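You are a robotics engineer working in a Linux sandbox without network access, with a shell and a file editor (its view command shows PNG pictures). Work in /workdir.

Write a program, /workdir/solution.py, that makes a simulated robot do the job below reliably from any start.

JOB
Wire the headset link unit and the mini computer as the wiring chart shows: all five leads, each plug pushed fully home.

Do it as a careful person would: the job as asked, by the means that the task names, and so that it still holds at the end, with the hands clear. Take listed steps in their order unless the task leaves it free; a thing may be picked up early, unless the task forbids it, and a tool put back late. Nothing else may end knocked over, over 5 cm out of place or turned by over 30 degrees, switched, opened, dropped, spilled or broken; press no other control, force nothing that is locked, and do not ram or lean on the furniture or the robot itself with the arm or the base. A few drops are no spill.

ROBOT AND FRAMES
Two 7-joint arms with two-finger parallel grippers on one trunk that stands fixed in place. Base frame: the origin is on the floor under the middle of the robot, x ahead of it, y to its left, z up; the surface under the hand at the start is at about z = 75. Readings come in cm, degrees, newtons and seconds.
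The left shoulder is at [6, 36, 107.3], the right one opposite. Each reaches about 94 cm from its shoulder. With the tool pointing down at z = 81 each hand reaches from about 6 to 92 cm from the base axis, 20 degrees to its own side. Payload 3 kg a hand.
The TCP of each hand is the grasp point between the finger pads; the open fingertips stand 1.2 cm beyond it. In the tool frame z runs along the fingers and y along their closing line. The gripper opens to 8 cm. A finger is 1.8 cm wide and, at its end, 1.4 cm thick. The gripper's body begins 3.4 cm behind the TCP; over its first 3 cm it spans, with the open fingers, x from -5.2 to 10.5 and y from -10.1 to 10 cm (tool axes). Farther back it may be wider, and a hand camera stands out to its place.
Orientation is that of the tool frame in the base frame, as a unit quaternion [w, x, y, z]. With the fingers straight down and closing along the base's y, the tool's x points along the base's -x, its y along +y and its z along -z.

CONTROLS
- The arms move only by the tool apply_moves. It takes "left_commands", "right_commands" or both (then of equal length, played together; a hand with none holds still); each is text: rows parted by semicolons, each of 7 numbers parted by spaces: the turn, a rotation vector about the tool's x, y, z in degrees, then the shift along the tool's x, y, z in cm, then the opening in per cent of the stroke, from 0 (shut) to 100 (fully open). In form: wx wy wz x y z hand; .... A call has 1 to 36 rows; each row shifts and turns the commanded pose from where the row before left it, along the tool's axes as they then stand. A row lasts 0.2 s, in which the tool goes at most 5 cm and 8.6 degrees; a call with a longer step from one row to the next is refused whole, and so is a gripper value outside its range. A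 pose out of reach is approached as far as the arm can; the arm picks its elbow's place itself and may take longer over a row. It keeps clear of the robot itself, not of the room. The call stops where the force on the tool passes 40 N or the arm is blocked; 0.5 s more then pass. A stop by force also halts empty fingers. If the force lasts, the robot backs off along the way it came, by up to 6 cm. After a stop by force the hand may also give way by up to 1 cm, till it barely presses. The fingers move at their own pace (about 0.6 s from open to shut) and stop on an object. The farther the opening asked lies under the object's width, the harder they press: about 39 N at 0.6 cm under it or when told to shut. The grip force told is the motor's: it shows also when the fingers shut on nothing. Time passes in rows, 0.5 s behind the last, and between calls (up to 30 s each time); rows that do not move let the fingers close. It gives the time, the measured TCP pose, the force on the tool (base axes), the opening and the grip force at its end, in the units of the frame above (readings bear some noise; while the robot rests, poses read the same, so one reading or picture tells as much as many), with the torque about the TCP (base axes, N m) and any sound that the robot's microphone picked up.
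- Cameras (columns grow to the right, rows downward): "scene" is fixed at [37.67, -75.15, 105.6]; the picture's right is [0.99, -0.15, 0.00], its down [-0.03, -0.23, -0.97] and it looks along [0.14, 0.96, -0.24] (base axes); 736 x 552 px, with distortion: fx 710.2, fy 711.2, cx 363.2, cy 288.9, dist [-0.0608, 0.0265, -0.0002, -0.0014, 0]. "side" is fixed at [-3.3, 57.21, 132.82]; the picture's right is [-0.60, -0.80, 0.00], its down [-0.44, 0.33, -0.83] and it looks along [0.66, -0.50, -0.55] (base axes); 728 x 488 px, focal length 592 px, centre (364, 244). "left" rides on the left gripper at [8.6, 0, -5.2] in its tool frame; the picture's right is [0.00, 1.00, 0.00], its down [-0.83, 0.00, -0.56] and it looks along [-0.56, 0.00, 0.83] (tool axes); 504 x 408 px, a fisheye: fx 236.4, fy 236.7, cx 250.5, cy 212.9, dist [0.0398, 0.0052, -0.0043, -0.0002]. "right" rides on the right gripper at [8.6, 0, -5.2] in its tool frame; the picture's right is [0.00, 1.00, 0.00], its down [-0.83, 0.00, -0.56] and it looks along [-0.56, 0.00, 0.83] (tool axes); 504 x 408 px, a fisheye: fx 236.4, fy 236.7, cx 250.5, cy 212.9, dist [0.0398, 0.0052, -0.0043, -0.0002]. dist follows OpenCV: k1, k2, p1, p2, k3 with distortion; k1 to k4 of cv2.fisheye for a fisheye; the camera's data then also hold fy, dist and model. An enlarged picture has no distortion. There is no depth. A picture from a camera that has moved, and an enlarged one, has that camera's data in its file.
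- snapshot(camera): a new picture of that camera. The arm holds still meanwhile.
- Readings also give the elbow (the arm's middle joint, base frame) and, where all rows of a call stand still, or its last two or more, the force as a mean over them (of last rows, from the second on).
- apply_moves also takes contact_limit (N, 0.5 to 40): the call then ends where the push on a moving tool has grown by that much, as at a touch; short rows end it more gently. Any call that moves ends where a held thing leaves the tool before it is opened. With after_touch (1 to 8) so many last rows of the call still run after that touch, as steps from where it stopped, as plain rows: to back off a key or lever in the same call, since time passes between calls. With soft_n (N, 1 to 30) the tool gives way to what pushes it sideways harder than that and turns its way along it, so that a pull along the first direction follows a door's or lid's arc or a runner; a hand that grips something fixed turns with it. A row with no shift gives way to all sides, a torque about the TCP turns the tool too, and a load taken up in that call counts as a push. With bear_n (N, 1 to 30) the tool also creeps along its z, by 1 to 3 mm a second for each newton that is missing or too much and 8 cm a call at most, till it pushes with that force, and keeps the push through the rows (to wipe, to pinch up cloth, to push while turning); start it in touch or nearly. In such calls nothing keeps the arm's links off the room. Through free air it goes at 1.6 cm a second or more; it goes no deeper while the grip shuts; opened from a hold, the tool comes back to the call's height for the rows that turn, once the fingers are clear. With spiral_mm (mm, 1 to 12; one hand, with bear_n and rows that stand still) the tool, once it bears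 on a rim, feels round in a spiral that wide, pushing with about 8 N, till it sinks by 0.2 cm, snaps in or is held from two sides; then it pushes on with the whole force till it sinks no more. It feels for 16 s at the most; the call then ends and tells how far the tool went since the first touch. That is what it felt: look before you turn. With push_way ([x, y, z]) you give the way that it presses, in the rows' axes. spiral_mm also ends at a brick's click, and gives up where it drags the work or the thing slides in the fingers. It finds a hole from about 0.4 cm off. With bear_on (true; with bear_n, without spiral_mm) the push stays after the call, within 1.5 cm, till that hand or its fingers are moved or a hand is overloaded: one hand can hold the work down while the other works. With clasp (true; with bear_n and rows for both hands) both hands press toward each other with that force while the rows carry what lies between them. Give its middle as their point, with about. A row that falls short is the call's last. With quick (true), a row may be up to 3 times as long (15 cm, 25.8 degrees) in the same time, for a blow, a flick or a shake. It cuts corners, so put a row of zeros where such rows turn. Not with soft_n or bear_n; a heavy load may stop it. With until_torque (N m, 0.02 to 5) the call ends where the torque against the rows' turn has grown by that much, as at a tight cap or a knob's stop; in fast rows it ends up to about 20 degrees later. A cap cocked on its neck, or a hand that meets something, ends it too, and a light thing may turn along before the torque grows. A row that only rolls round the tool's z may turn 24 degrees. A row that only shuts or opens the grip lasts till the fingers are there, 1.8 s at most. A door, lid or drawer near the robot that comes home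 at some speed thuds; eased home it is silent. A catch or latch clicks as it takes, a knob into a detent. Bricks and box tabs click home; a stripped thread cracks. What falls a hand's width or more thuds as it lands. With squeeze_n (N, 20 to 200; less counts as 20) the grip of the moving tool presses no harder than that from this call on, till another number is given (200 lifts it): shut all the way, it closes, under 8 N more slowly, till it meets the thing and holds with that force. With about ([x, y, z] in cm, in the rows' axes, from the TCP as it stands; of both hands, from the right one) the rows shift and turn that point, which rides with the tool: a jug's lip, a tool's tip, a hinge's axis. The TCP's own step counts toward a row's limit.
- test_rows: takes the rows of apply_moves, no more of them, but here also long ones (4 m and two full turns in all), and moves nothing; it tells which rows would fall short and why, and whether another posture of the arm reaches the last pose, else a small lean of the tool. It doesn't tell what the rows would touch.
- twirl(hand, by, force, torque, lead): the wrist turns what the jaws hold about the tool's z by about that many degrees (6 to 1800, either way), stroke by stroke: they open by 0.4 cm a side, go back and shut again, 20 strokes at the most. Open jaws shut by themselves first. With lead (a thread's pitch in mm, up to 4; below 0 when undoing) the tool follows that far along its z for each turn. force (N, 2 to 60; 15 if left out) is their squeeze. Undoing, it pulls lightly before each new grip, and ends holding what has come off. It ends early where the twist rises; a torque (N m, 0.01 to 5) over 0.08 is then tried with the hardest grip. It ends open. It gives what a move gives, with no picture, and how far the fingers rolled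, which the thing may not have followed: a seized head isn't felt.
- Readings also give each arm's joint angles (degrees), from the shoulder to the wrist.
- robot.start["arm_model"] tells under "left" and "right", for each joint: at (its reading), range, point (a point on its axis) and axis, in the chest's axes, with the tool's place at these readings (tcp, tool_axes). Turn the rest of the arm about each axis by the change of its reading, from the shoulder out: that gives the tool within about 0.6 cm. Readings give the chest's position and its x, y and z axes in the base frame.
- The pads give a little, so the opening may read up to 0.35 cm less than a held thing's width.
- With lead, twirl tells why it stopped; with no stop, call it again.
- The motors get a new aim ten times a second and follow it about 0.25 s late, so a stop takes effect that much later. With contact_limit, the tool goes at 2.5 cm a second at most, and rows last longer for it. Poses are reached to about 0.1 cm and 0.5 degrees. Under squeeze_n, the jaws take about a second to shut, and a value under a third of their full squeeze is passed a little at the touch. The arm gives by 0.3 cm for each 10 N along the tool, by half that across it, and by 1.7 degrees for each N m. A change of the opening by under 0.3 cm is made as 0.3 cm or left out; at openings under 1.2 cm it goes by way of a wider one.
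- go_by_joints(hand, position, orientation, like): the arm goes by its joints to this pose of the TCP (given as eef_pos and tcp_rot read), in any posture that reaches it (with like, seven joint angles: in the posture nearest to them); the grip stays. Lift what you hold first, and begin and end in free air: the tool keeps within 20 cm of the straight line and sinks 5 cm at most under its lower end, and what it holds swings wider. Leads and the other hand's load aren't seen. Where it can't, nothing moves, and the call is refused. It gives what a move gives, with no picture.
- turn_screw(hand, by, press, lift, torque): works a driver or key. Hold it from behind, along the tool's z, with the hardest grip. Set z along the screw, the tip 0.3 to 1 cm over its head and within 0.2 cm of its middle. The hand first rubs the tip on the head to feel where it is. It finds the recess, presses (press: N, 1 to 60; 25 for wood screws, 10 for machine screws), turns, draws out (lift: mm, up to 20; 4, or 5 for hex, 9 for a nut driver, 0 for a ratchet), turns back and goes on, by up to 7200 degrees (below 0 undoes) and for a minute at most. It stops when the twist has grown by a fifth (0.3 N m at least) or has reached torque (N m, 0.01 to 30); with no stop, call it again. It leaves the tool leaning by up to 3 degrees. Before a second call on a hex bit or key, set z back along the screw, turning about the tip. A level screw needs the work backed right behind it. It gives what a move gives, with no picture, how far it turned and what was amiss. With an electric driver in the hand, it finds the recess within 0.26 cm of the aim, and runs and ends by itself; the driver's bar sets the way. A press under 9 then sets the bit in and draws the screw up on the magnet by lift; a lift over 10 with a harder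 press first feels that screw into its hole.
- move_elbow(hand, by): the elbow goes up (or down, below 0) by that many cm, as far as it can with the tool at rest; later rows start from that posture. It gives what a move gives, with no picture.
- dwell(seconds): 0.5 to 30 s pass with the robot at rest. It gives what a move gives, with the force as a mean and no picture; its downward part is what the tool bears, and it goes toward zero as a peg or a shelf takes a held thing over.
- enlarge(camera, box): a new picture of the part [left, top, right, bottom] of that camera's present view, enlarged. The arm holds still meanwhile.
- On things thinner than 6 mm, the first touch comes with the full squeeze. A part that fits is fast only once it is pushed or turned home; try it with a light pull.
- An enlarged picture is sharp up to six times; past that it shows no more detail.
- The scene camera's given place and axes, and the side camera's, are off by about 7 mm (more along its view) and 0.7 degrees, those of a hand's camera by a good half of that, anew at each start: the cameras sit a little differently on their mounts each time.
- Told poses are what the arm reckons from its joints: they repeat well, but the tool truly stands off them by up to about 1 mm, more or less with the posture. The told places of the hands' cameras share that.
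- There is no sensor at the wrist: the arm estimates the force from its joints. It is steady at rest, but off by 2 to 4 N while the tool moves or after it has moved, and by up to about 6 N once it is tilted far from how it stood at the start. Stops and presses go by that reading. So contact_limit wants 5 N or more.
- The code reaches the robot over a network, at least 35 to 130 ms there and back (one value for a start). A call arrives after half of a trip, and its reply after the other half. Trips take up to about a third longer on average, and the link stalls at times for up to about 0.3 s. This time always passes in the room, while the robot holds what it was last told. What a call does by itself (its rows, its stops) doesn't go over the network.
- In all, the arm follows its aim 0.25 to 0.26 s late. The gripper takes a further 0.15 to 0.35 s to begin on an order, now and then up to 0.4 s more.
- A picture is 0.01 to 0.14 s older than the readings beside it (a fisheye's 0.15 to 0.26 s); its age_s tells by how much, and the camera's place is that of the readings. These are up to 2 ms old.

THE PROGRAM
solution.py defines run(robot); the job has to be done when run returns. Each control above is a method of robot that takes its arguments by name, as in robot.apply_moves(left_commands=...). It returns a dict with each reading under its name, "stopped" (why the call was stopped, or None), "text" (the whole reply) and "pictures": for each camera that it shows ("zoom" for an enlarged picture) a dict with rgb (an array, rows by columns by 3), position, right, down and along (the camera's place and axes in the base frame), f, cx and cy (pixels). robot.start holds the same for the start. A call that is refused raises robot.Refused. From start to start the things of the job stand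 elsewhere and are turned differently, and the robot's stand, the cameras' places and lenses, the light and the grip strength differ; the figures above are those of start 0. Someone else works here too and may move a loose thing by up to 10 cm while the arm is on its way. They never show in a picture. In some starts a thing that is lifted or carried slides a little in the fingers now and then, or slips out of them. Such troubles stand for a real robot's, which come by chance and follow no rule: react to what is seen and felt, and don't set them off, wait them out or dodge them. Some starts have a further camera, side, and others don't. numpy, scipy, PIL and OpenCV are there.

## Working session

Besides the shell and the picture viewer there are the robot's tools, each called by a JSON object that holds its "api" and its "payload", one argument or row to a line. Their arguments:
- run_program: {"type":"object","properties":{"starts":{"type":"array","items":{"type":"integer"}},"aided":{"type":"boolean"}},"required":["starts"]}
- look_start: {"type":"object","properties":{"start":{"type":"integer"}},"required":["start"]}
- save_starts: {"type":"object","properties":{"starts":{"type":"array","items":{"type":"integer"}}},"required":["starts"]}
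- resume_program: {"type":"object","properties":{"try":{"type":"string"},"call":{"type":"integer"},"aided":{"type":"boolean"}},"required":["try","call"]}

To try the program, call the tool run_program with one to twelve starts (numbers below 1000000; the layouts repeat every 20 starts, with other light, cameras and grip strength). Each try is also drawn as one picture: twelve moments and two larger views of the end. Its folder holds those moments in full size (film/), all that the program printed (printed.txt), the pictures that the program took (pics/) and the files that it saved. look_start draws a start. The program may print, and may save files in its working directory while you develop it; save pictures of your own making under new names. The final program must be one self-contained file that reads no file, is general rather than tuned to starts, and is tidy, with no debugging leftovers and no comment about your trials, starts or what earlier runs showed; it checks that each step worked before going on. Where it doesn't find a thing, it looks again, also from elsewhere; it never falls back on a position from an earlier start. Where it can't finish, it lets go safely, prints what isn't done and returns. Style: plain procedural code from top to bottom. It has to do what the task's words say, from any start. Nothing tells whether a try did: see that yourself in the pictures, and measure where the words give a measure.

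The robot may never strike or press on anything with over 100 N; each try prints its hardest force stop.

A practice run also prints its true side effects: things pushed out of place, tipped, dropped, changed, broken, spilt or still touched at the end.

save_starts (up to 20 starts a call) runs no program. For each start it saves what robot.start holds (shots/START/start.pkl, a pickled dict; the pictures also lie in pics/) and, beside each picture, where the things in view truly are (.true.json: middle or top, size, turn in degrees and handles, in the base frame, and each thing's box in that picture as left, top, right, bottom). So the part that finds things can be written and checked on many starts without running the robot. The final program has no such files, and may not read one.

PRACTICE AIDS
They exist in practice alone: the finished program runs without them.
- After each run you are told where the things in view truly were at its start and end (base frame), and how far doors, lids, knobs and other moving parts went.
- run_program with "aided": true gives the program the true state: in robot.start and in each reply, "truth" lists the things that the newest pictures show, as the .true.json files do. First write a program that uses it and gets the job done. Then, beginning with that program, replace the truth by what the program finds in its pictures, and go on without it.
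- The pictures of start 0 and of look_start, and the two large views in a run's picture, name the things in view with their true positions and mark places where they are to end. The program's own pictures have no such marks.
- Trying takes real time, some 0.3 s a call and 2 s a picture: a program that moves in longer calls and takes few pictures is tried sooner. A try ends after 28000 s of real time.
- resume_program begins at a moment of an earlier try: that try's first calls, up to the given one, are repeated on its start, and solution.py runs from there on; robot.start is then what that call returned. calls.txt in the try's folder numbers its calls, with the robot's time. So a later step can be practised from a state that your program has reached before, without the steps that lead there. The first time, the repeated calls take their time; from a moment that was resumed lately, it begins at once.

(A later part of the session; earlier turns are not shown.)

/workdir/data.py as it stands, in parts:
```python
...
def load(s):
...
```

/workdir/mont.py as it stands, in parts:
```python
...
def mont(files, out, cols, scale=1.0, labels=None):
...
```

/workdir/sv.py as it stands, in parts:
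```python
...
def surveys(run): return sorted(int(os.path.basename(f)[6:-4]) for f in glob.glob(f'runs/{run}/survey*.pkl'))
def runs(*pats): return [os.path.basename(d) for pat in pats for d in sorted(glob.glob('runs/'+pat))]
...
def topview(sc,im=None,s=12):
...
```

```bash
cd /workdir && cat src/50_grasp.py src/60_work.py
```

```text
# ---------------------------------------------------------------- choosing a grasp

def box_points(low, high, spacing):
    """Points on the surface of a box."""
    grid = np.stack(np.meshgrid(*(np.linspace(a, b, int((b - a) / s) + 2) for a, b, s in zip(low, high, spacing)), indexing="ij"), -1)
    surface = np.ones(grid.shape[:3], bool)
    surface[1:-1, 1:-1, 1:-1] = False
    return grid[surface]


def fixture_points():
    """The devices, their brackets, and the right border of the work area, past which other things stand."""
    parts = [box_points([-26, -44.5, 0], [8, -43.5, 11.5], (1, 1, 0.5))]
    for right, left, height, _ in DEVICES.values():
        middle = (right + left) / 2
        parts += [box_points([0, right, 0], [DEVICE_DEPTH, left, height], (1.2, 0.7, 0.3)),
                  box_points([-2.1, middle - 1.1, 0], [0, middle + 1.1, 0.7], (0.5, 0.5, 1))]
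    return np.vstack(parts)


def plug_points(lead, pose):
    """A plug with its sleeve and its pin."""
    half = np.array(BODIES[lead]) / 2
    pin = [half[0] + PINS[lead], SOCKETS[WIRING[lead][0]][1] / 2, 0.3]
    parts = ((-half, half), ([-half[0] - 1, -0.35, -0.35], [0, 0.35, 0.35]), ([0, -pin[1], -pin[2]], pin))
    return pose[:3] + np.vstack([box_points(low, high, (0.4,) * 3) for low, high in parts]) @ turn(*pose[3:]).T


def room(pose, opening, points):
    """The distances from the points to the fingertips (with the gap between them) and to the rest of the hand.

    Each part counts with all that lies behind it along the fingers, so the way there is covered too.
    """
    if not len(points):
        return 9.0, 9.0
    x, y, z = ((points - pose[:3]) @ tool_axes(pose)).T
    parts = ((-0.9, 0.9, opening / 2 + 1.4, 1.2), (-1.05, 1.05, opening / 2 + 1.95, -0.6), (-1.05, 1.05, opening / 2 + 2.45, -1.5),
             (-2.0, 2.0, 10.1, -3.3), (-5.2, 0.0, 1.7, -4.5), (0.0, 10.5, 1.5, -4.7))
    distances = [np.maximum.reduce([x0 - x, x - x1, abs(y) - half, z - end]).min() for x0, x1, half, end in parts]
    return distances[0], min(distances[1:])


def grip_pose(point, yaw, tilt):
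    """The pose that takes a point between the pads, as deep as the table allows."""
    pose = np.array([*point, yaw, tilt, 0])
    lowest = 0.15 + 1.2 * np.cos(np.radians(tilt)) + 0.9 * abs(np.sin(np.radians(tilt)))
    return backed_off(pose, max((lowest - point[2]) / np.cos(np.radians(tilt)), 0.4))


def obstacles(scene, near, but=None):
    """The hard things round a place, except for one plug."""
    plugs = [plug_points(lead, pose) for lead, pose in scene["plugs"] if pose is not but]
    points = np.vstack([fixture_points()] + plugs)
    return points[np.linalg.norm(points[:, :2] - near[:2], axis=1) < 14]


def lying_pose(lead, pose):
    """A plug that is seen to lie about flat on the table does lie flat on it."""
    if pose[2] < BODIES[lead][2] / 2 + 0.3 and abs(pose[4]) < 7:
        return np.array([*pose[:2], BODIES[lead][2] / 2, pose[3], 0, 0])
    return pose


def plan_grasps(scene, lead, seen, socket):
    """The ways to take a plug so that it can be pushed into the socket, the best first."""
    plug = lying_pose(lead, seen)
    axes, (length, width, _) = turn(*plug[3:]), BODIES[lead]
    hard, at_socket = obstacles(scene, plug, but=seen), obstacles({"plugs": []}, socket_place(socket))
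    along, across, above = ((scene["cables"] - plug[:3]) @ axes).T
    covered = ((scene["marks"] != MARKS[lead]) & (abs(along - 0.4) < 2.1) & (abs(across) < width / 2 + 0.2) & (above > 0)).sum() > 2
    own = (scene["marks"] == MARKS[lead]) & (along > -4.5) & (along < 2) & (abs(across) < np.where(along < -1.8, 0.8, width / 2 + 0.3))
    cables = scene["cables"][~own & (np.hypot(along, across) < 12)]
    best = {}
    for tilt, behind in itertools.product((18, 12, 6, 0, 24, 29), (2.0, 1.6, 2.4)):
        point = plug[:3] + axes[:, 0] * (length / 2 - behind)
        upright = grip_pose(point, plug[3], np.clip(tilt + plug[4], -15, 30))
        pushing = np.r_[socket_place(socket) + (upright[:3] - plug[:3]) @ axes - AHEAD * length / 2, 0, upright[4] - plug[4], 0]
        if min(room(pushing, width + 0.7, at_socket)) < 0.25 or not -10 < pushing[4] < 36:
            continue
        for skew, (spare, aside) in itertools.product((0, 13, -13, 26, -26), ((1.6, 0), (1.0, 0), (0.5, 0), (1.2, 0.35), (1.2, -0.35))):
            pose = grip_pose(point + axes[:, 1] * aside, plug[3] + skew, upright[4])
            opening = width / np.cos(np.radians(skew)) + 2 * np.tan(np.radians(abs(skew))) + spare
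            free, (tips, rest) = min(room(pose, opening, hard)), room(pose, opening, cables)
            cost = 0.012 * abs(tilt - 18) + 0.02 * abs(skew) + 0.3 * abs(behind - 2 + abs(skew) / 50) + 0.3 * (1.6 - spare + 2 * abs(aside))
            score = min(free, 0.6) + 2 * min(tips, 0.3) + 0.15 * np.clip(rest, -1.5, 0) - (tips <= 0) - cost
            if free > 0.15 and score > best.get((tilt, skew), {"score": -99})["score"]:
                best[tilt, skew] = {"pose": pose, "opening": opening, "score": score, "clean": tips > 0 and not covered, "plug": plug,
                                    "point": point, "pushing": pushing}
    return sorted(best.values(), key=lambda grasp: -grasp["score"])


def plan_pinch(scene, lead, plug):
    """The best way to take the cable a little behind a plug, or None."""
    own = scene["cables"][scene["marks"] == MARKS[lead]]
    hard, axes = obstacles(scene, plug), turn(*plug[3:])
    point, way, best = plug[:3] - 2.5 * axes[:, 0], -axes[:, 0], None
    for count in range(12):
        near = own[np.linalg.norm((own - point - way) * [1, 1, 0.5], axis=1) < 0.8]
        if len(near) < 4:
            point = point + way
            continue
        way = (near.mean(0) - point) / np.linalg.norm(near.mean(0) - point)
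        point = near.mean(0)
        along, across, _ = ((scene["cables"] - point) @ turn(np.degrees(np.arctan2(-way[1], -way[0])))).T
        cables = scene["cables"][((scene["marks"] != MARKS[lead]) | (abs(across) > 0.7)) & (np.hypot(along, across) < 12)]
        for skew, opening in itertools.product((0, 25, -25, 50, -50), (2.0, 1.3)):
            yaw = np.degrees(np.arctan2(-way[1], -way[0])) + skew
            pose = np.array([*point[:2], max(point[2] + 0.3, 1.25), yaw, 0, 0])
            opening += 1.8 * np.tan(np.radians(abs(skew)))
            free, (tips, _) = min(room(pose, opening, hard)), room(pose, opening, cables)
            score = min(free, 0.6) + 2 * min(tips, 0.3) - 0.08 * count - 0.015 * abs(skew) + 0.1 * opening
            if free > 0.15 and tips > 0 and abs(yaw) < 100 and (best is None or score > best["score"]):
                best = {"pose": pose, "opening": opening, "score": score, "way": way}
    return best


# ---------------------------------------------------------------- plugging in

def carrying_way(start, goal):
    """Waypoints that lift a plug over the other leads and bring it to a pose before the devices."""
    height = 7.5 if abs(start[3]) < 40 else 11.5
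    lifted = backed_off(start, max(height - start[2], 0) / np.cos(np.radians(start[4])))
    return [lifted, shifted(lifted, x=min(goal[0] - lifted[0], 0)), shifted(goal, z=height - goal[2]), goal]


def choose_grasp(job, hand, scene, lead, plug, socket):
    """The best grasp of a plug that the arm can follow all the way into the socket, or None."""
    untried = [grasp for grasp in plan_grasps(scene, lead, plug, socket)
               if not any((abs(grasp["pose"] - pose) < [0.4, 0.4, 0.4, 4, 4, 4]).all() for pose in job["failed grasps"])]
    for grasp in untried[:12]:
        way = [backed_off(grasp["pose"], 15), grasp["pose"], *carrying_way(grasp["pose"], shifted(grasp["pushing"], x=-3.5, z=-1)),
               shifted(grasp["pushing"], x=1), backed_off(grasp["pushing"], 11)]
        if in_reach(job, hand, way):
            return grasp
    return None


def approach(job, hand, grasp):
    """Come to 6 cm from a grasp, over the devices first and then along the fingers."""
    job["opening"][hand] = grasp["opening"]
    return move(job, hand, backed_off(grasp["pose"], 15), backed_off(grasp["pose"], 6), rest=3)


def take(job, hand, pose, width):
    """Go down to the pose and shut the fingers. True if they then hold a thing of that width."""
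    if move(job, hand, backed_off(pose, 2.5), step=0.5, contact_limit=9):
        move(job, hand, pose, step=0.4, contact_limit=9)
    if np.linalg.norm(read_pose(job, hand)[:3] - pose[:3]) > 0.4:
        return False
    return -0.36 < set_opening(job, hand, 0.0) - width < 0.15


def let_go(job, hand, opening):
    """Open the fingers no more than there is room for, and draw the hand back."""
    if job["opening"][hand] < opening:
        set_opening(job, hand, opening)
    rise(job, hand)


def pick_plug(job, hand, lead, grasp):
    """Check from close by that the plug is still there, and take it. Gives how it sits in the tool's axes, or None."""
    plug = grasp["plug"]
    if approach(job, hand, grasp):
        view = mark_leads(look(job, hand, around(plug[:3], 3.5)), job["grey"][hand])
        seen, support = fit_plug([view], lead, plug, [0.3, 0.3, 0.01, 4, 0.5, 0.5])
        shift = seen[:3] - plug[:3]
        if support > 0.4 and np.linalg.norm(shift) < 0.45 and take(job, hand, shifted(grasp["pose"], *shift), BODIES[lead][1]):
            pose = read_pose(job, hand)
            axes = turn(pose[3], plug[4])
            middle = grasp["point"] + shift + axes[:, 0] * np.linalg.norm(plug[:3] - grasp["point"])
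            return {"place": (middle - pose[:3]) @ tool_axes(pose) * [1, 0, 1], "axes": tool_axes(pose).T @ axes}
    job["failed grasps"].append(grasp["pose"])
    let_go(job, hand, grasp["opening"])
    return None


def holding_pose(held, lead, tip):
    """The hand's pose at which the held plug points straight ahead and has its tip at a place."""
    pose = np.r_[0, 0, 0, angles_of(held["axes"].T @ FINGERS_DOWN)]
    local_tip = held["place"] + held["axes"][:, 0] * (BODIES[lead][0] / 2 + PINS[lead])
    return shifted(pose, *(tip - tool_axes(pose) @ local_tip))


def sight_plug_and_socket(job, hand, lead, socket, held):
    """See in one picture how the plug sits in the fingers (None if it is lost) and where the socket is."""
    pose, place = read_pose(job, hand), socket_place(socket)
    tool = tool_axes(pose)
    guess = np.r_[pose[:3] + tool @ held["place"], angles_of(tool @ held["axes"])]
    view = look(job, hand, np.vstack([around(guess[:3], 2.7), around(place, 1.8)]))
    mark_leads(view, job["grey"][hand], blur=1.5, dark=0.04)
    plug, seen = fit_held_plug(view, lead, guess), find_socket(view, socket, place, 0.3)
    if plug is None or abs(job["reply"][hand + "_grip_width"] - BODIES[lead][1]) > 0.4:
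        return None, place
    return {"place": (plug[:3] - pose[:3]) @ tool, "axes": tool.T @ turn(*plug[3:])}, place if seen is None else seen


def push_ahead(job, hand, distance, idle):
    """Advance the hand's aim. Gives the force it then pushes with and how far it truly went."""
    start = read_pose(job, hand)
    move(job, hand, shifted(job["aim"][hand], x=distance), step=0.35)
    return idle - read_force(job, hand)[0], read_pose(job, hand)[0] - start[0]


def ease_off(job, hand):
    move(job, hand, shifted(job["aim"][hand], x=read_pose(job, hand)[0] - job["aim"][hand][0] - 0.03))


def push_home(job, hand, idle):
    """Push in short steps till the plug goes no farther under a firm push, then ease off."""
    stalls = 0
    for _ in range(12):
        force, went = push_ahead(job, hand, 0.25, idle)
        stalls = stalls + 1 if went < 0.04 else 0
        if force > 33 or job["reply"]["stopped"] or (force > 14 and stalls >= (1 if job["snapped"] else 2)):
            break
    ease_off(job, hand)


def feel_for_socket(job, hand):
    """With the pin on the rim, feel round for the opening."""
    pose = job["aim"][hand]
    send_rows(job, hand, [pose] * 2, bear_n=10, spiral_mm=3, push_way=list(AHEAD @ tool_axes(pose)))
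    job["aim"][hand] = read_pose(job, hand)


def insert(job, hand, goal):
    """From a pose that has the pin half a centimetre before the socket, push the plug in. True if it snapped in."""
    move(job, hand, shifted(goal, x=-0.7), goal, step=1.0, rest=1)
    move(job, hand, shifted(goal, *(goal - read_pose(job, hand))[:3]), rest=1)
    job["snapped"], idle = False, read_force(job, hand)[0]
    push_ahead(job, hand, 0.65, idle)
    push_home(job, hand, idle)
    if not job["snapped"] and read_pose(job, hand)[0] - goal[0] < 1.0:
        feel_for_socket(job, hand)
        push_home(job, hand, idle)
    if not job["snapped"]:
        move(job, hand, shifted(job["aim"][hand], x=goal[0] - 0.7 - job["aim"][hand][0]), step=0.5)
    return job["snapped"]


def plug_in(job, hand, lead, socket, held):
    """Bring the held plug to its socket and push it home. True if it snapped in."""
    before = socket_place(socket) - [2.5, 0, 1.15]
    if not move(job, hand, *carrying_way(job["aim"][hand], holding_pose(held, lead, before)), step=2.5, rest=3):
        return False
    for _ in range(4):
        held, place = sight_plug_and_socket(job, hand, lead, socket, held)
        if held is None:
            return False
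        goal = holding_pose(held, lead, place - 0.5 * AHEAD)
        if min(room(shifted(goal, x=0.5 + PINS[lead]), BODIES[lead][1], obstacles({"plugs": []}, goal))) < -0.1:
            return False
        if abs(goal[3:] - job["aim"][hand][3:]).max() < 4 and insert(job, hand, goal):
            return True
        move(job, hand, holding_pose(held, lead, before), step=1.0, rest=3)
    return False


def put_back(job, hand, grasp):
    """Lay what the hand still holds where it was taken from."""
    if job["reply"][hand + "_grip_width"] > 0.6:
        move(job, hand, shifted(job["aim"][hand], x=min(grasp["pushing"][0] - 3.5 - job["aim"][hand][0], 0)), step=1.0)
        *way, _ = carrying_way(grasp["pose"], job["aim"][hand])
        move(job, hand, *way[::-1], step=2.5)
        move(job, hand, shifted(grasp["pose"], z=0.2), step=0.5, contact_limit=8)


def drag_free(job, hand, scene, lead, plug):
    """Draw a plug that can't be gripped back by its cable, and turn it toward the devices."""
    pinch = plan_pinch(scene, lead, plug)
    if pinch is None:
        return False
    if approach(job, hand, pinch) and take(job, hand, pinch["pose"], 0.37):
        raised = shifted(job["aim"][hand], z=0.4)
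        way = pinch["way"] * [1, 1, 0] - (AHEAD if plug[0] > -18 else 0)
        goal = shifted(raised, *(6 * way / np.linalg.norm(way)))
        goal[3] -= np.clip(plug[3], -40, 40)
        move(job, hand, raised, goal, step=0.5, contact_limit=12)
    let_go(job, hand, pinch["opening"])
    return True


def note_progress(job, scene, lead):
    """Strike off plugs that are no longer seen home. Gives the lead's (plug, socket) pairs still to do, the next first."""
    sitting = scene["sitting"][lead]
    job["home"] -= {socket for socket in WIRING[lead] if socket not in sitting or sitting[socket][0] + BODIES[lead][0] / 2 < -0.5}
    pairs = list(zip(sorted(scene["loose"][lead], key=lambda plug: -plug[1]), [socket for socket in WIRING[lead] if socket not in sitting]))
    if sum(socket_place(socket)[1] - plug[1] for plug, socket in pairs) < 0:
        pairs.reverse()
    return [(plug, socket) for socket, plug in sitting.items() if socket not in job["home"]] + pairs


def use_hand(job, lead):
    """The hand on the side of the lead's sockets; the other one is put aside."""
    hand, other = ("left", "right") if sum(socket_place(socket)[1] for socket in WIRING[lead]) > 0 else ("right", "left")
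    park(job, other)
    return hand


def wire_lead(job, lead, insist):
    """Work on a lead till both its plugs are seen home. Unless `insist`, leave it alone while both are hemmed in."""
    hand, drags = use_hand(job, lead), 0
    for _ in range(8):
        scene = survey_lead(job, hand, lead)
        pairs = note_progress(job, scene, lead)
        plans = []
        for plug, socket in pairs:
            plans.append((plug, socket, choose_grasp(job, hand, scene, lead, plug, socket)))
            if plans[-1][2] and plans[-1][2]["clean"]:
                plans = plans[-1:]
                break
        else:
            if not pairs or (len(pairs) == 2 and not insist):
                return
            if drags < 3 and scene["loose"][lead] and drag_free(job, hand, scene, lead, pairs[-len(scene["loose"][lead])][0]):
                drags += 1
                continue
        plans = [plan for plan in plans if plan[2]]
        if not plans:
            return
        plug, socket, grasp = plans[0]
        held = pick_plug(job, hand, lead, grasp)
        if held is None:
            continue
        if socket in scene["sitting"][lead]:
            job["snapped"] = False
            push_home(job, hand, read_force(job, hand)[0])
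            if job["snapped"] or read_pose(job, hand)[0] - holding_pose(held, lead, socket_place(socket))[0] > PINS[lead] - 0.25:
                job["home"].add(socket)
        elif plug_in(job, hand, lead, socket, held):
            job["home"].add(socket)
            job["last seen"][lead] = [socket_place(socket)] + [pose for pose in plugs_of(scene, lead) if pose is not plug]
        else:
            put_back(job, hand, grasp)
        let_go(job, hand, BODIES[lead][1] + 0.7)


# ---------------------------------------------------------------- the job

def find_the_row(job):
    """Find the devices, fix both cameras by them and take a first look at the leads."""
    views = [make_view(job["robot"].start["pictures"][hand], job["frame"][hand], np.zeros(6)) for hand in SIDES]
    place, _ = find_row(views, 75.0)
    for hand in SIDES:
        set_frame(job, hand, [*place, 75.0], 0)
    for hand, other in (("left", "right"), ("right", "left")):
        park(job, other)
        set_posture(job, hand)
        if not calibrate(job, hand):
            return False
        survey(job, hand, SIDES[hand] * 17 - 26, SIDES[hand] * 17 + 26)
    return True


def cover(job, lead, other):
    """How close to the plugs of another lead a lead's loop will lie once it is plugged in."""
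    left, right = (socket_place(socket)[1] for socket in WIRING[lead])
    round_the_loop = np.linspace(0, np.pi, 40)
    loop = np.c_[-3 - (17.5 - (left - right) / 5) * np.sin(round_the_loop), (left + right) / 2 + (left - right) / 2 * np.cos(round_the_loop)]
    return sum(max(6 - np.linalg.norm(loop - plug[:2] + [0.5, 0], axis=1).min(), 0) ** 2 for plug in job["last seen"].get(other, []))


def best_order(job, leads):
    """The order in which finished leads get least in the way of the later ones."""
    covers = {pair: cover(job, *pair) for pair in itertools.permutations(leads, 2)}
    return min(itertools.permutations(leads), key=lambda order: sum(covers[pair] for pair in itertools.combinations(order, 2)))


def check_all(job):
    """Look over all sockets once more."""
    for leads in (("red", "purple", "blue"), ("yellow", "green")):
        hand = use_hand(job, leads[0])
        ys = [socket_place(socket)[1] for lead in leads for socket in WIRING[lead]]
        scene = survey(job, hand, min(ys) - 4, max(ys) + 4)
        for lead in leads:
            note_progress(job, scene, lead)


def open_leads(job):
    return [lead for lead in WIRING if not job["home"] >= set(WIRING[lead])]


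def run(robot):
    job = {"robot": robot, "reply": robot.start, "snapped": False, "home": set(), "last seen": {}, "failed grasps": [],
           "grey": {}, "aim": {}, "frame": {}, "mount": {}, "opening": {}, "camera axes": {}}
    for hand in SIDES:
        job["frame"][hand], job["mount"][hand], job["opening"][hand] = (np.zeros(3), np.eye(3)), np.zeros(6), 8.0
        job["aim"][hand] = read_pose(job, hand)
        camera = make_view(robot.start["pictures"][hand], job["frame"][hand], job["mount"][hand])
        job["camera axes"][hand] = tool_axes(job["aim"][hand]).T @ camera["axes"]
    if find_the_row(job):
        for round_number in range(4):
            leads = open_leads(job)
            while leads:
                lead, *leads = best_order(job, leads)
                wire_lead(job, lead, insist=round_number > 0)
            if not open_leads(job):
                check_all(job)
            if not open_leads(job):
                break
    for hand in SIDES:
        park(job, hand)
    missing = [f"{lead} lead to {socket}" for lead in WIRING for socket in WIRING[lead] if socket not in job["home"]]
    print("Not done: " + ", ".join(missing) if missing else "All five leads are plugged home.")
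```

View /workdir/start0/pics/000_side.png

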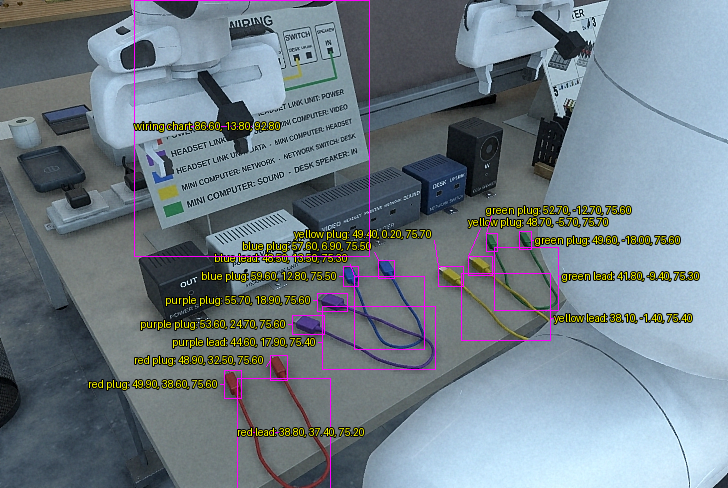

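```bash
cd /workdir && cat lg.sh brief.sh sv.py t_t.py t_v.py t_h2.py showfit.py data.py; ls runs runs/014* | head -80
```

```text
#!/bin/bash
# lg.sh run [grep -E pattern]
sed 's/np.float64//g; s/array//g; s/  */ /g; s/\[ /[/g; s/the force on the tool changed by as much as was asked; the commanded pose now lies on the row.s line, as far along as the tool got/touch/' runs/$1/log.txt | grep -E "${2:-.}" | cut -c1-${3:-200}
#!/bin/bash
# brief.sh run...: only what is irregular
for r in "$@"; do echo "== $r $(./lg.sh $r 'order' | head -1 | cut -d'(' -f2)"; ./lg.sh $r 'plan.*False|plan.*None|PINCH|STOP|take False|held None|plug_in.*False|UNREA|HEARD|END|Error|calibrate.*False' 400 | sed -E 's/stopped in row//; s/PINCH \{.pose.: /PINCH/; s/ \((left|right) hand\)//; s/; the commanded pose is now the measured one//; s/\(the readings are from after the stop\)//; s/the force on the tool passed its limit at/FORCE/; s/it sank and bears again, or is held from two sides/spiral/; s/out of reach, approached as far as the arm can/OOR/; s/\(1 is at the shoulder\)//; s/([0-9]\.[0-9]{2})[0-9]+/\1/g; s/[][()]//g; s/, / /g' | cut -c1-${W:-140} | awk '/UNREACH/{u++;next}{print}END{if(u)print "  unreachable x" u}'; done
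import sys,glob,os,pickle
from showfit import *
def loadsurvey(run,n):
    S=pickle.load(open(f'runs/{run}/survey{n:03d}.pkl','rb'))
    for v in S['views']: v['rgb']=pic(run,v['n']); mark_leads(v,S['grey'])
    return S
def surveys(run): return sorted(int(os.path.basename(f)[6:-4]) for f in glob.glob(f'runs/{run}/survey*.pkl'))
def runs(*pats): return [os.path.basename(d) for pat in pats for d in sorted(glob.glob('runs/'+pat))]
BGR={'red':(0,0,220),'purple':(200,0,150),'blue':(255,120,0),'yellow':(0,190,220),'green':(0,160,0)}
def topview(sc,im=None,s=12):
    if im is None: im=np.full((38*s,84*s,3),255,np.uint8)
    P=lambda p:(int((42-p[1])*s),int((2-p[0])*s))
    for lead in WIRING:
        for p in sc['cables'][sc['marks']==MARKS[lead]]: cv2.circle(im,P(p),1,BGR[lead],-1)
    for lead,pose in sc['plugs']:
        c=pose[:3]+(np.array([[1,1,0],[1,-1,0],[-1,-1,0],[-1,1,0]])*BODIES[lead]/2)@turn(*pose[3:]).T
        cv2.polylines(im,[np.array([P(q) for q in c])],True,BGR[lead],2)
    for x in range(0,-36,-5): cv2.putText(im,str(x),P([x,42]),0,0.4,(0,0,0)); cv2.line(im,P([x,42]),P([x,-42]),(220,220,220))
    return im
from sv import *
# t_t.py run y0 n...   top views of the middle picture of each survey
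run=sys.argv[1]; y0=float(sys.argv[2]); ns=list(map(int,sys.argv[3:])) or surveys(run); ims=[]
for n in ns:
    S=pickle.load(open(f'runs/{run}/survey{n:03d}.pkl','rb')); v=S['views'][1]; v['rgb']=pic(run,v['n'])
    ims.append(bright(sample(v['rgb'],project(v,plane_grid([4,y0+15,1],-LEFT,-AHEAD,30,32,0.1))),1.4))
mont(ims,'v/a.png',5,1,ns)
from sv import *
run,n,lead=sys.argv[1],int(sys.argv[2]),sys.argv[3]
S=loadsurvey(run,n); a=S['args']; back=a[2] if len(a)>2 else 0
sc=read_scene(S['views'],[-34-back,a[0],0.1],[-0.1,a[1],7]) if len(sys.argv)>4 else S['scene']
ims=[]
for v in S['views']:
    im=bright(v['rgb'],1.4)
    for l,p in sc['plugs']: draw(v,l,p,im,(255,255,255))
    ims.append(im[::-1,::-1].copy())
mont(ims,'v/a.png',3,1.0)
t=topview(sc,s=18); cv2.imwrite('v/a.png',np.vstack([cv2.imread('v/a.png')[:,:1512],t[:560,:1512]]))
for p in sc['loose'][lead]:
    g=plan_grasps(sc,lead,p,WIRING[lead][1]); print(p,[(x['pose'],round(x['score'],2),x['clean']) for x in g[:2]])
import sys,glob,os
from t_h import *
from multiprocessing import Pool
def one(a):
    run,n=a; F=loadfit(run,n); v=F['view']; g=F['grey']['left' if F['lead'] in('red','purple','blue') else 'right']
    mark_leads(v,g,1.5,0.04); r=fit_held_plug(v,F['lead'],F['guess'])
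    im=bright(v['rgb'],2.0)
    if r is not None: draw(v,F['lead'],r,im,(0,255,0))
    else: draw(v,F['lead'],F['guess'],im,(0,0,255))
    c=project(v,F['guess'][:3]).astype(int); im=cv2.copyMakeBorder(im,200,200,200,200,0)
    return run,n,F['lead'],F['guess'],F['fit'][0],r,im[c[1]+60:c[1]+340,c[0]+60:c[0]+340][::-1,::-1].copy()
def tip(p,lead): return p[:3]+turn(*p[3:])[:,0]*(1.5+PINS[lead])
if __name__=='__main__':
    runs=[os.path.basename(d) for pat in sys.argv[1:] for d in sorted(glob.glob('runs/'+pat))]
    R=Pool(4).map(one,[(r,n) for r in runs for n in held_calls(r)])
    R.sort(key=lambda r:r[2])
    for run,n,lead,g,old,r,_ in R: print(run,n,lead[:3],'old',tip(old,lead)-tip(g,lead),'new',None if r is None else (tip(r,lead)-tip(g,lead),round(r[4]-g[4],1)))
    mont([r[-1] for r in R],'v/a.png',9,0.6,[r[0][-2:]+':%d'%r[1] for r in R])
import sys,pickle,glob,cv2,numpy as np
from core import *
from mont import mont
np.set_printoptions(suppress=True,linewidth=200,precision=2)
def pic(run,n):
    calls=[int(l.split()[0]) for l in open(f'runs/{run}/calls.txt') if 'enlarge' in l]
    files=sorted(glob.glob(f'runs/{run}/pics/*_zoom.png'),key=lambda f:int(f.split('/')[-1].split('_')[0]))
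    return cv2.imread(files[calls.index(n)])[:,:,::-1].copy()
def loadfit(run,n):
    F=pickle.load(open(f'runs/{run}/fit{n:03d}.pkl','rb'))
    v=F['view']; v['rgb']=pic(run,v['n'])
    g=F['grey']; g=g['left' if F['lead'] in('red','purple','blue') else 'right']
    mark_leads(v,g); return F
def draw(v,lead,pose,im,col):
    yy,xx=np.mgrid[:im.shape[0],:im.shape[1]]
    c=project(v,pose[:3]); R=3*v['focal'][0]/np.linalg.norm(pose[:3]-v['place'])
    m=(abs(xx-c[0])<R)&(abs(yy-c[1])<R)
    d=np.full(im.shape[:2],9.0); d[m]=outline_distance(v,lead,pose,np.c_[xx[m],yy[m]].astype(float))
    cs,_=cv2.findContours((d<0).astype(np.uint8),cv2.RETR_LIST,cv2.CHAIN_APPROX_NONE)
    cv2.drawContours(im,cs,-1,col,1)
def bright(rgb,g=1.6): return np.clip(rgb[:,:,::-1].astype(float)*g,0,255).astype(np.uint8).copy()
if __name__=='__main__':
    run=sys.argv[1]; ims=[]
    for n in map(int,sys.argv[2:]):
        F=loadfit(run,n); v=F['view']; im=bright(v['rgb'])
        draw(v,F['lead'],F['guess'],im,(0,255,255)); draw(v,F['lead'],F['fit'][0],im,(0,255,0))
        ims.append(im[::-1,::-1].copy())
    mont(ims,'v/a.png',3,1.0,sys.argv[2:])
import pickle, os, json, numpy as np
from core import *
np.set_printoptions(suppress=True,linewidth=200,precision=2)
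RUNS={3:'008',7:'008',0:'009',6:'009',8:'009',13:'009',15:'009',19:'009'}
def load(s):
    d=f'runs/{RUNS[s]}_start{s}/'
    D=pickle.load(open(d+'scan.pkl','rb'))
    if os.path.exists(d+'cal.pkl'): D.update(pickle.load(open(d+'cal.pkl','rb')))
    for h in SIDES:
        D[h]=[make_view(v['picture'],D['frame'][h],D['mount'][h]) for v in D[h]]
        g=table_colour(D[h]); D[h+'grey']=g
        for v in D[h]: mark_leads(v,g)
    return D
PAL=np.array([[0,0,0],[0,0,255],[255,0,160],[255,160,0],[0,255,255],[0,255,0]],np.uint8)
def truth(s):
    T={}
    import glob
    for f in glob.glob(f'shots/{s}/pics/*.true.json'):
        for t in json.load(open(f))['things']:
            if t['name'].endswith('plug'): T[(t['name'],tuple(t['centre']))]=t
    return list(T.values())
runs:
002_start0
003_start0
004_start0
005_start0
006_start0
007_start0
008_start3
008_start7
009_start0
009_start13
009_start15
009_start19
009_start6
009_start8
010_start0
010_start8
011_start0
012_start0
013_start0
013_start19
013_start6
013_start8
014_start1
014_start13
014_start15
014_start2
014_start3
014_start4
014_start5
014_start7

runs/014_start1:
calls.txt
film
film.png
fit067.pkl
fit072.pkl
fit093.pkl
fit098.pkl
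fit127.pkl
fit132.pkl
fit155.pkl
fit160.pkl
fit193.pkl
fit198.pkl
fit265.pkl
fit270.pkl
fit302.pkl
fit307.pkl
fit329.pkl
fit334.pkl
fit363.pkl
fit377.pkl
fit382.pkl
fit406.pkl
fit411.pkl
log.txt
pics
printed.txt
solution.py
survey021.pkl
survey056.pkl
survey064.pkl
survey090.pkl
survey118.pkl
survey124.pkl
survey152.pkl
survey180.pkl
survey189.pkl
survey217.pkl
survey232.pkl
survey247.pkl
survey262.pkl
survey289.pkl
survey299.pkl
survey326.pkl
survey354.pkl
survey360.pkl
survey374.pkl
```

```bash
cd /workdir && cat > t_first.py <<'E'
from sv import *
ims=[];names=[]
for run in runs(*sys.argv[1:]):
    ns=surveys(run)[:2]; im=None
    for n in ns:
        S=pickle.load(open(f'runs/{run}/survey{n:03d}.pkl','rb')); im=topview(S['scene'],im,s=8)
    ims.append(im); names.append(run)
mont(ims,'v/a.png',3,1,names)
E
python3 t_first.py '013*' '014*'
```

```text
(no output)
```

View /workdir/v/a.png

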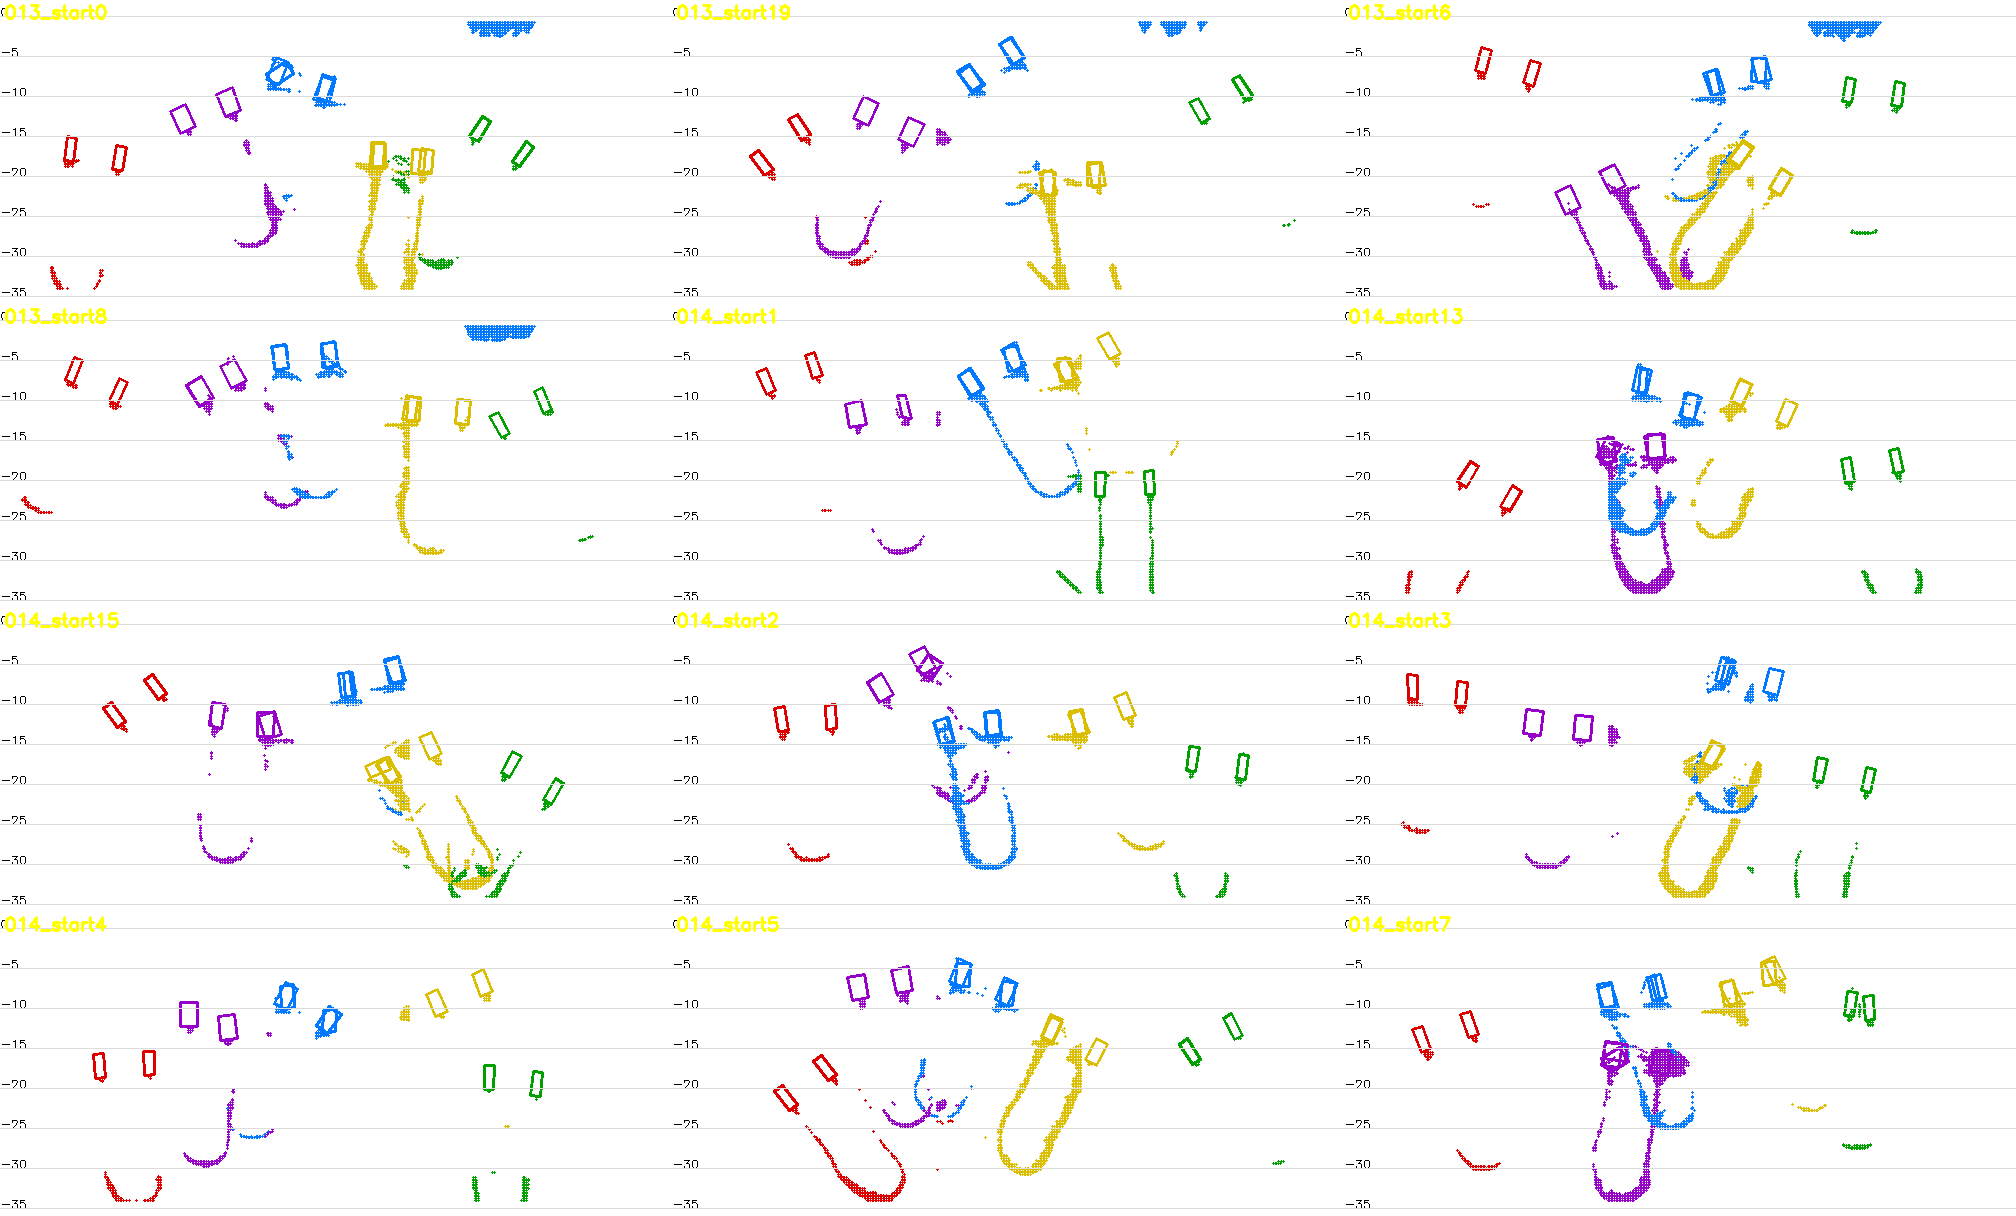

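```bash
cd /workdir && ./brief.sh 014_start4 014_start5 014_start3 014_start13 013_start8; ./lg.sh 014_start4 'meet' 500; cat runs/014_start4/printed.txt | head -20; ./lg.sh 014_start4 | grep -n -B22 -A12 'plug_in.*False' | cut -c1-190
```

```text
== 014_start4 'blue', 'purple', 'red', 'yellow', 'green') 18
 227.8 #139 plug_in computer HEADSET False
 429.9 #277 STOP left  7: touch -15.57 21.94 1.47 -62.8 18.01 0.09 goal -15.37 22.14 1.57 -62.75 18. 0.  F -2. 1.1 1.6 -76 -69 110 157 117 7
 585.8 #396 STOP right 'right hand OOR: row 5 row 5: the arm would meet the other arm; short by 0.5 cm and 3.0 degrees' -13.28 -30.84 21.14 
 587.7 #398 STOP right 'right hand OOR: row 2 row 2: the arm would meet the other arm; short by 2.9 cm and 0.0 degrees' -13.28 -30.85 25.77 
 595.6 #406 plan computer SOUND -17.3 -14.3 1.6 7.4 18.  0.  2.8 -2.35 False
 595.6 #406 PINCH-20.79 -15.36 1.25 27.1  0.  0.  'opening': 2.0 'score': 1.31 'way': -0.89 -0.46 -0.01}
 693.9 #470 END real 752
  unreachable x3
== 014_start5 'blue', 'purple', 'red', 'yellow', 'green') 29
 156.2 #112 plan computer VIDEO -6.8 12.9 1.6 20.5 18.  0.  3.7 -2.4 False
 165.5 #117 STOP left  7: FORCE 40 N  -8.29 18.27 1.42 14.23 17.97 -0.05 goal -8.19 18.51 1.57 14.16 18. 0.  F 1.3 -0.7 0.5 -91 -45 133 139 
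 192.5 #139 plan computer VIDEO -5.7 12.3 1.6 19.  18.  0.  3.7 -2.34 False
 192.5 #139 PINCH-18.77 11.68 1.25 -20.86 0.  0.  'opening': 2.0 'score': 0.52 'way': -0.93 0.36 -0.05}
 487.4 #330 STOP right  2: spiral -2.69 -11.63 4.74 0.12 13.44 -0.35 goal -3.35 -11.6 5.1 0.07 15.49 -0.15 F -2.1 -1.4 -1.  -87 -50 124 129 
 510.3 #343 STOP right  2: spiral -2.77 -11.61 4.68 -0.2 13.78 -0.54 goal -3.34 -11.59 5.09 0.09 15.64 -0.21 F -1.6 -0.1 -1.7 -86 -51 123 12
 533.4 #356 STOP right  2: spiral -2.84 -11.69 4.52 0.21 15.06 -0.13 goal -3.34 -11.54 5.11 0.11 15.79 -0.31 F -1. 0.8 1.  -87 -50 124 129 7
 560.1 #369 STOP right  2: spiral -2.85 -11.52 4.48 -1.38 14.95 -0.39 goal -3.33 -11.62 5.08 0.12 16.68 -0.4  F -1.3 -1. -1.3 -86 -51 124 12
 565.5 #374 plug_in computer SOUND False
 614.5 #402 STOP right  2: spiral -2.98 -11.64 4.82 0.1 13.67 -0.23 goal -3.62 -11.61 5.06 0.01 14.67 -0.09 F -0.4 -1.4 -1.4 -95 -41 132 130
 635.2 #418 STOP right  2: spiral -3.03 -11.63 4.76 -0.01 14.25 -0.22 goal -3.63 -11.65 5.24 -0.06 15.55 0.01 F 0. -1.2 -1.1 -94 -42 132 130
 739.5 #499 END real 774
  unreachable x1
== 014_start3 'purple', 'red', 'blue', 'green', 'yellow') 0
 488.5 #337 STOP right  7: touch -14.31 -2.96 1.45 60.95 17.88 -0.23 goal -14.32 -2.86 1.57 60.83 18. 0.  F -0.4 -1.1 0.  -74 -61 117 134 10
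 548.0 #378 END real 542
  unreachable x4
== 014_start13 'red', 'purple', 'blue', 'yellow', 'green') 20
 167.8 #122 plan link VIDEO -17.2 9.  1.6 5.6 29.  0.  3.7 -1.31 False
 250.5 #185 plan link DATA -8.2 5.2 1.6 -22.6 18.  0.  3.4 -2.42 False
 287.3 #212 plan link DATA -6.4 6.2 1.6 -19.8 18.  0.  3.4 -2.35 False
 287.3 #212 PINCH-19.02 6.52 1.26 29.52 0.  0.  'opening': 2.0 'score': 0.52 'way': -0.87 -0.49 0.01}
 561.9 #405 END real 550
== 013_start8 
 18.0 #11 STOP left 'left hand OOR: row 6 row 6: joint 6 7 at its end ; short by 1.1 cm and 5.0 degrees' -6.33 20.16 16.18 -18.2 29.55 0.08 
 18.8 #12 STOP left 'left hand OOR: row 1 row 1: joint 6 7 at its end ; short by 3.1 cm and 1.0 degrees' -6.45 20.2 17.09 -18.23 30.07 0.05 
 57.1 #36 STOP right 'right hand OOR: row 6 row 6: joint 6 7 at its end ; short by 1.2 cm and 5.0 degrees' -6.39 -20.12 16. 17.91 29.91 -0.1
 57.9 #37 STOP right 'right hand OOR: row 1 row 1: joint 6 7 at its end ; short by 3.1 cm and 1.0 degrees' -6.48 -20.14 16.93 18.15 30.23 0.
 242.6 #189 plan computer VIDEO -7.4 12.3 1.6 35.3 18.  0.  3.1 -2.6 False
 274.0 #215 plan computer VIDEO -5.1 12.7 1.6 3.6 16.6 0.  3.7 -2.53 False
 274.0 #215 PINCH-17.13 13.53 1.25 -13.54 0.  0.  'opening': 2.0 'score': 0.59 'way': -0.97 0.23 0. }
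 282.1 #218 STOP left  7: touch -17.04 13.25 1.28 -13.67 0.1 0.13 goal -17.13 13.53 1.25 -13.54 0. 0.  F -0.8 -0.4 -0.4 -107 -44 136 124 57 
 444.9 #347 STOP right  3: FORCE 66 N  -9.7 -19.16 15.33 0.48 16.79 -0.07 goal -13.68 -22.06 21.36 0. -3. 0.  F 3.7 2.6 -10.9 -94 -39 114 12
 446.2 #348 STOP right  2: FORCE 48 N  -9.47 -19.01 15.63 0.86 16.44 -0.36 goal -9.7 -19.16 32. 0.48 16.79 -0.07 F 5.1 3.1 -14.1 -94 -39 114
 450.1 #352 STOP right  2: FORCE 40 N  -1.33 -18.73 8.16 1.79 10.55 -0.62 goal -6.35 -14.06 19.46 0. -17.42 0.  F -9. 0.4 -0.4 -115 -55 126 
 489.3 #385 plan switch DESK -3.  -18.5 4.6 -0.2 29.  0.  3.2 -2.06 False
 507.4 #396 STOP right  4: FORCE 46 N  -10.14 -19.81 16.21 0.58 15.52 0.85 goal -13.68 -20.86 21.36 0. -3. 0.  F 4.1 -1.5 -7.6 -96 -34 115 1
 509.2 #397 STOP right  2: FORCE 45 N  -9.61 -19.81 16.57 0.79 15.52 1.05 goal -10.14 -19.81 32. 0.58 15.52 0.85 F 2.7 -0.5 -7.6 -97 -34 115
 513.2 #401 STOP right  2: FORCE 40 N  -0.65 -17.08 8.68 1.57 7.8 0.58 goal -6.35 -12.86 19.46 0. -17.42 0.  F -0.7 2.3 0.5 -117 -55 127 100
 526.1 #409 END real 623
 585.8 #396 STOP right ['right hand out of reach, approached as far as the arm can: row 5 (row 5: the arm would meet the other arm; short by 0.5 cm and 3.0 degrees)'] [-13.28 -30.84 21.14 -0.33 0.34 0.46] goal [-13.68 -30.78 21.36 0. -3. 0. ] F [0.8 0. -1.1] -68 -94 74 149 78 101 -37
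 587.7 #398 STOP right ['right hand out of reach, approached as far as the arm can: row 2 (row 2: the arm would meet the other arm; short by 2.9 cm and 0.0 degrees)'] [-13.28 -30.85 25.77 -0.33 0.34 0.46] goal [-13.28 -30.84 32. -0.33 0.34 0.46] F [-0.1 -1.9 -2.8] -74 -98 66 146 75 110 -39
All five leads are plugged home.
20- 106.3 #81 near [-0.01 0. 0. 0.57 0.59 0.05] support 0.75
21- 111.5 #84 take True [-0.1 0.01 0.04] 1.69 1.8 -87 -41 134 134 79 27 -62
22- 116.0 #86 held [0.05 0.05 -0.25 0. -3.67 -0.14]
23- 116.0 #86 socket computer HEADSET [0.04 0.03] width 1.69
24- 122.6 #93 push 0.64:1 0.02:6 0.00:13 0.00:22 F [-3. 1. -0.] -83 -51 126 128 81 20 -18
25- 139.8 #94 SPIRAL ["left joints allow a turn about the tool's z of: [290.0, -130.0]", 'the left tool went since the first touch: [0.02, -0.04, -0.26]'] [0.07 -0.11 -0.29 -0.28 0.06 0.89] 
26- 142.0 #97 push -0.00:13 0.00:23 F [-10. -2. 2.] -83 -52 126 127 82 21 -19
27- 144.7 #100 held [-0.03 -0.04 0.01 0.01 0.67 -0.07]
28- 144.7 #100 socket computer HEADSET [0.01 0.01] width 1.69
29- 150.4 #106 push 0.63:1 0.01:8 0.00:17 F [-9. -1. 1.] -84 -51 126 127 82 21 -19
30- 167.2 #107 SPIRAL ["left joints allow a turn about the tool's z of: [290.0, -130.0]", 'the left tool went since the first touch: [0.03, 0.0, -0.29]'] [0.04 0.22 -0.3 -0.04 -0.19 -0.28] [
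31- 169.5 #110 push -0.00:15 0.00:20 F [-6. -2. -0.] -84 -52 126 127 82 22 -20
32- 172.2 #113 held [0.03 -0.01 -0.01 0. -0.06 -0.03]
33- 172.2 #113 socket computer HEADSET [0. 0.01] width 1.69
34- 177.9 #119 push 0.59:1 0.00:7 0.00:16 F [-10. 1. -0.] -83 -52 126 127 83 22 -19
35- 194.7 #120 SPIRAL ["left joints allow a turn about the tool's z of: [290.0, -130.0]", 'the left tool went since the first touch: [0.02, -0.28, 0.05]'] [0.06 -0.13 -0. -0.25 0.2 0.31] [-7
36- 196.9 #123 push 0.00:13 0.00:20 F [-7. 1. 1.] -82 -52 125 127 82 22 -18
37- 199.7 #126 held [-0.03 0.03 0.02 -0.05 0.42 0.19]
38- 199.7 #126 socket computer HEADSET [0.02 0.01] width 1.69
39- 206.1 #133 push 0.67:3 0.13:8 0.00:16 0.00:23 F [-10. -0. 1.] -83 -52 125 127 82 23 -19
40- 222.9 #134 SPIRAL ["left joints allow a turn about the tool's z of: [280.0, -130.0]", 'the left tool went since the first touch: [0.02, 0.01, -0.26]'] [0.01 0.02 -0.3 0. -0.07 -0.25] [-1
41- 225.1 #137 push 0.00:16 0.00:23 F [-8. -3. 1.] -83 -52 125 127 84 23 -20
42: 227.8 #139 plug_in computer HEADSET False
43- 251.0 #151 survey left [-8.22 21.92 0. ] p0+2 b1+1
44- 251.0 #151 state blue in [0.07] [-10.8 0.7 0.4 -47.5 -4.5 -2.4] todo ['computer HEADSET']
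45- 251.0 #152 plan computer HEADSET (([-11.3, 1.3, 1.6, -47.5, 18. , 0. ]), (3.4), (1.2), True)
46- 256.6 #154 near [0. 0.02 -0. 0.48 -0.42 0.03] support 0.96
47- 261.8 #157 take True [0.24 -0.03 0.06] 1.69 1.8 26 29 6 146 -11 -13 -5
48- 266.2 #159 held [-0.09 0. 0.09 -0.04 -0.08 0.01]
49- 266.2 #159 socket computer HEADSET [-0. 0.04] width 1.69
50- 274.2 #168 push 0.53:4 0.06:7 0.15:11 0.09:15 0.41:12* 0.01:18 F [-12. 2. 2.] 44 28 -14 132 -26 5 57
51- 274.2 #168 plug_in computer HEADSET True
52- 288.0 #173 posture left -40 -63 46 154 41 82 -22
53- 293.6 #179 survey left [-7.4 21.9 0. ] p0+2 b2+0
54- 293.6 #179 state blue in [0.09 0.16] todo []
```

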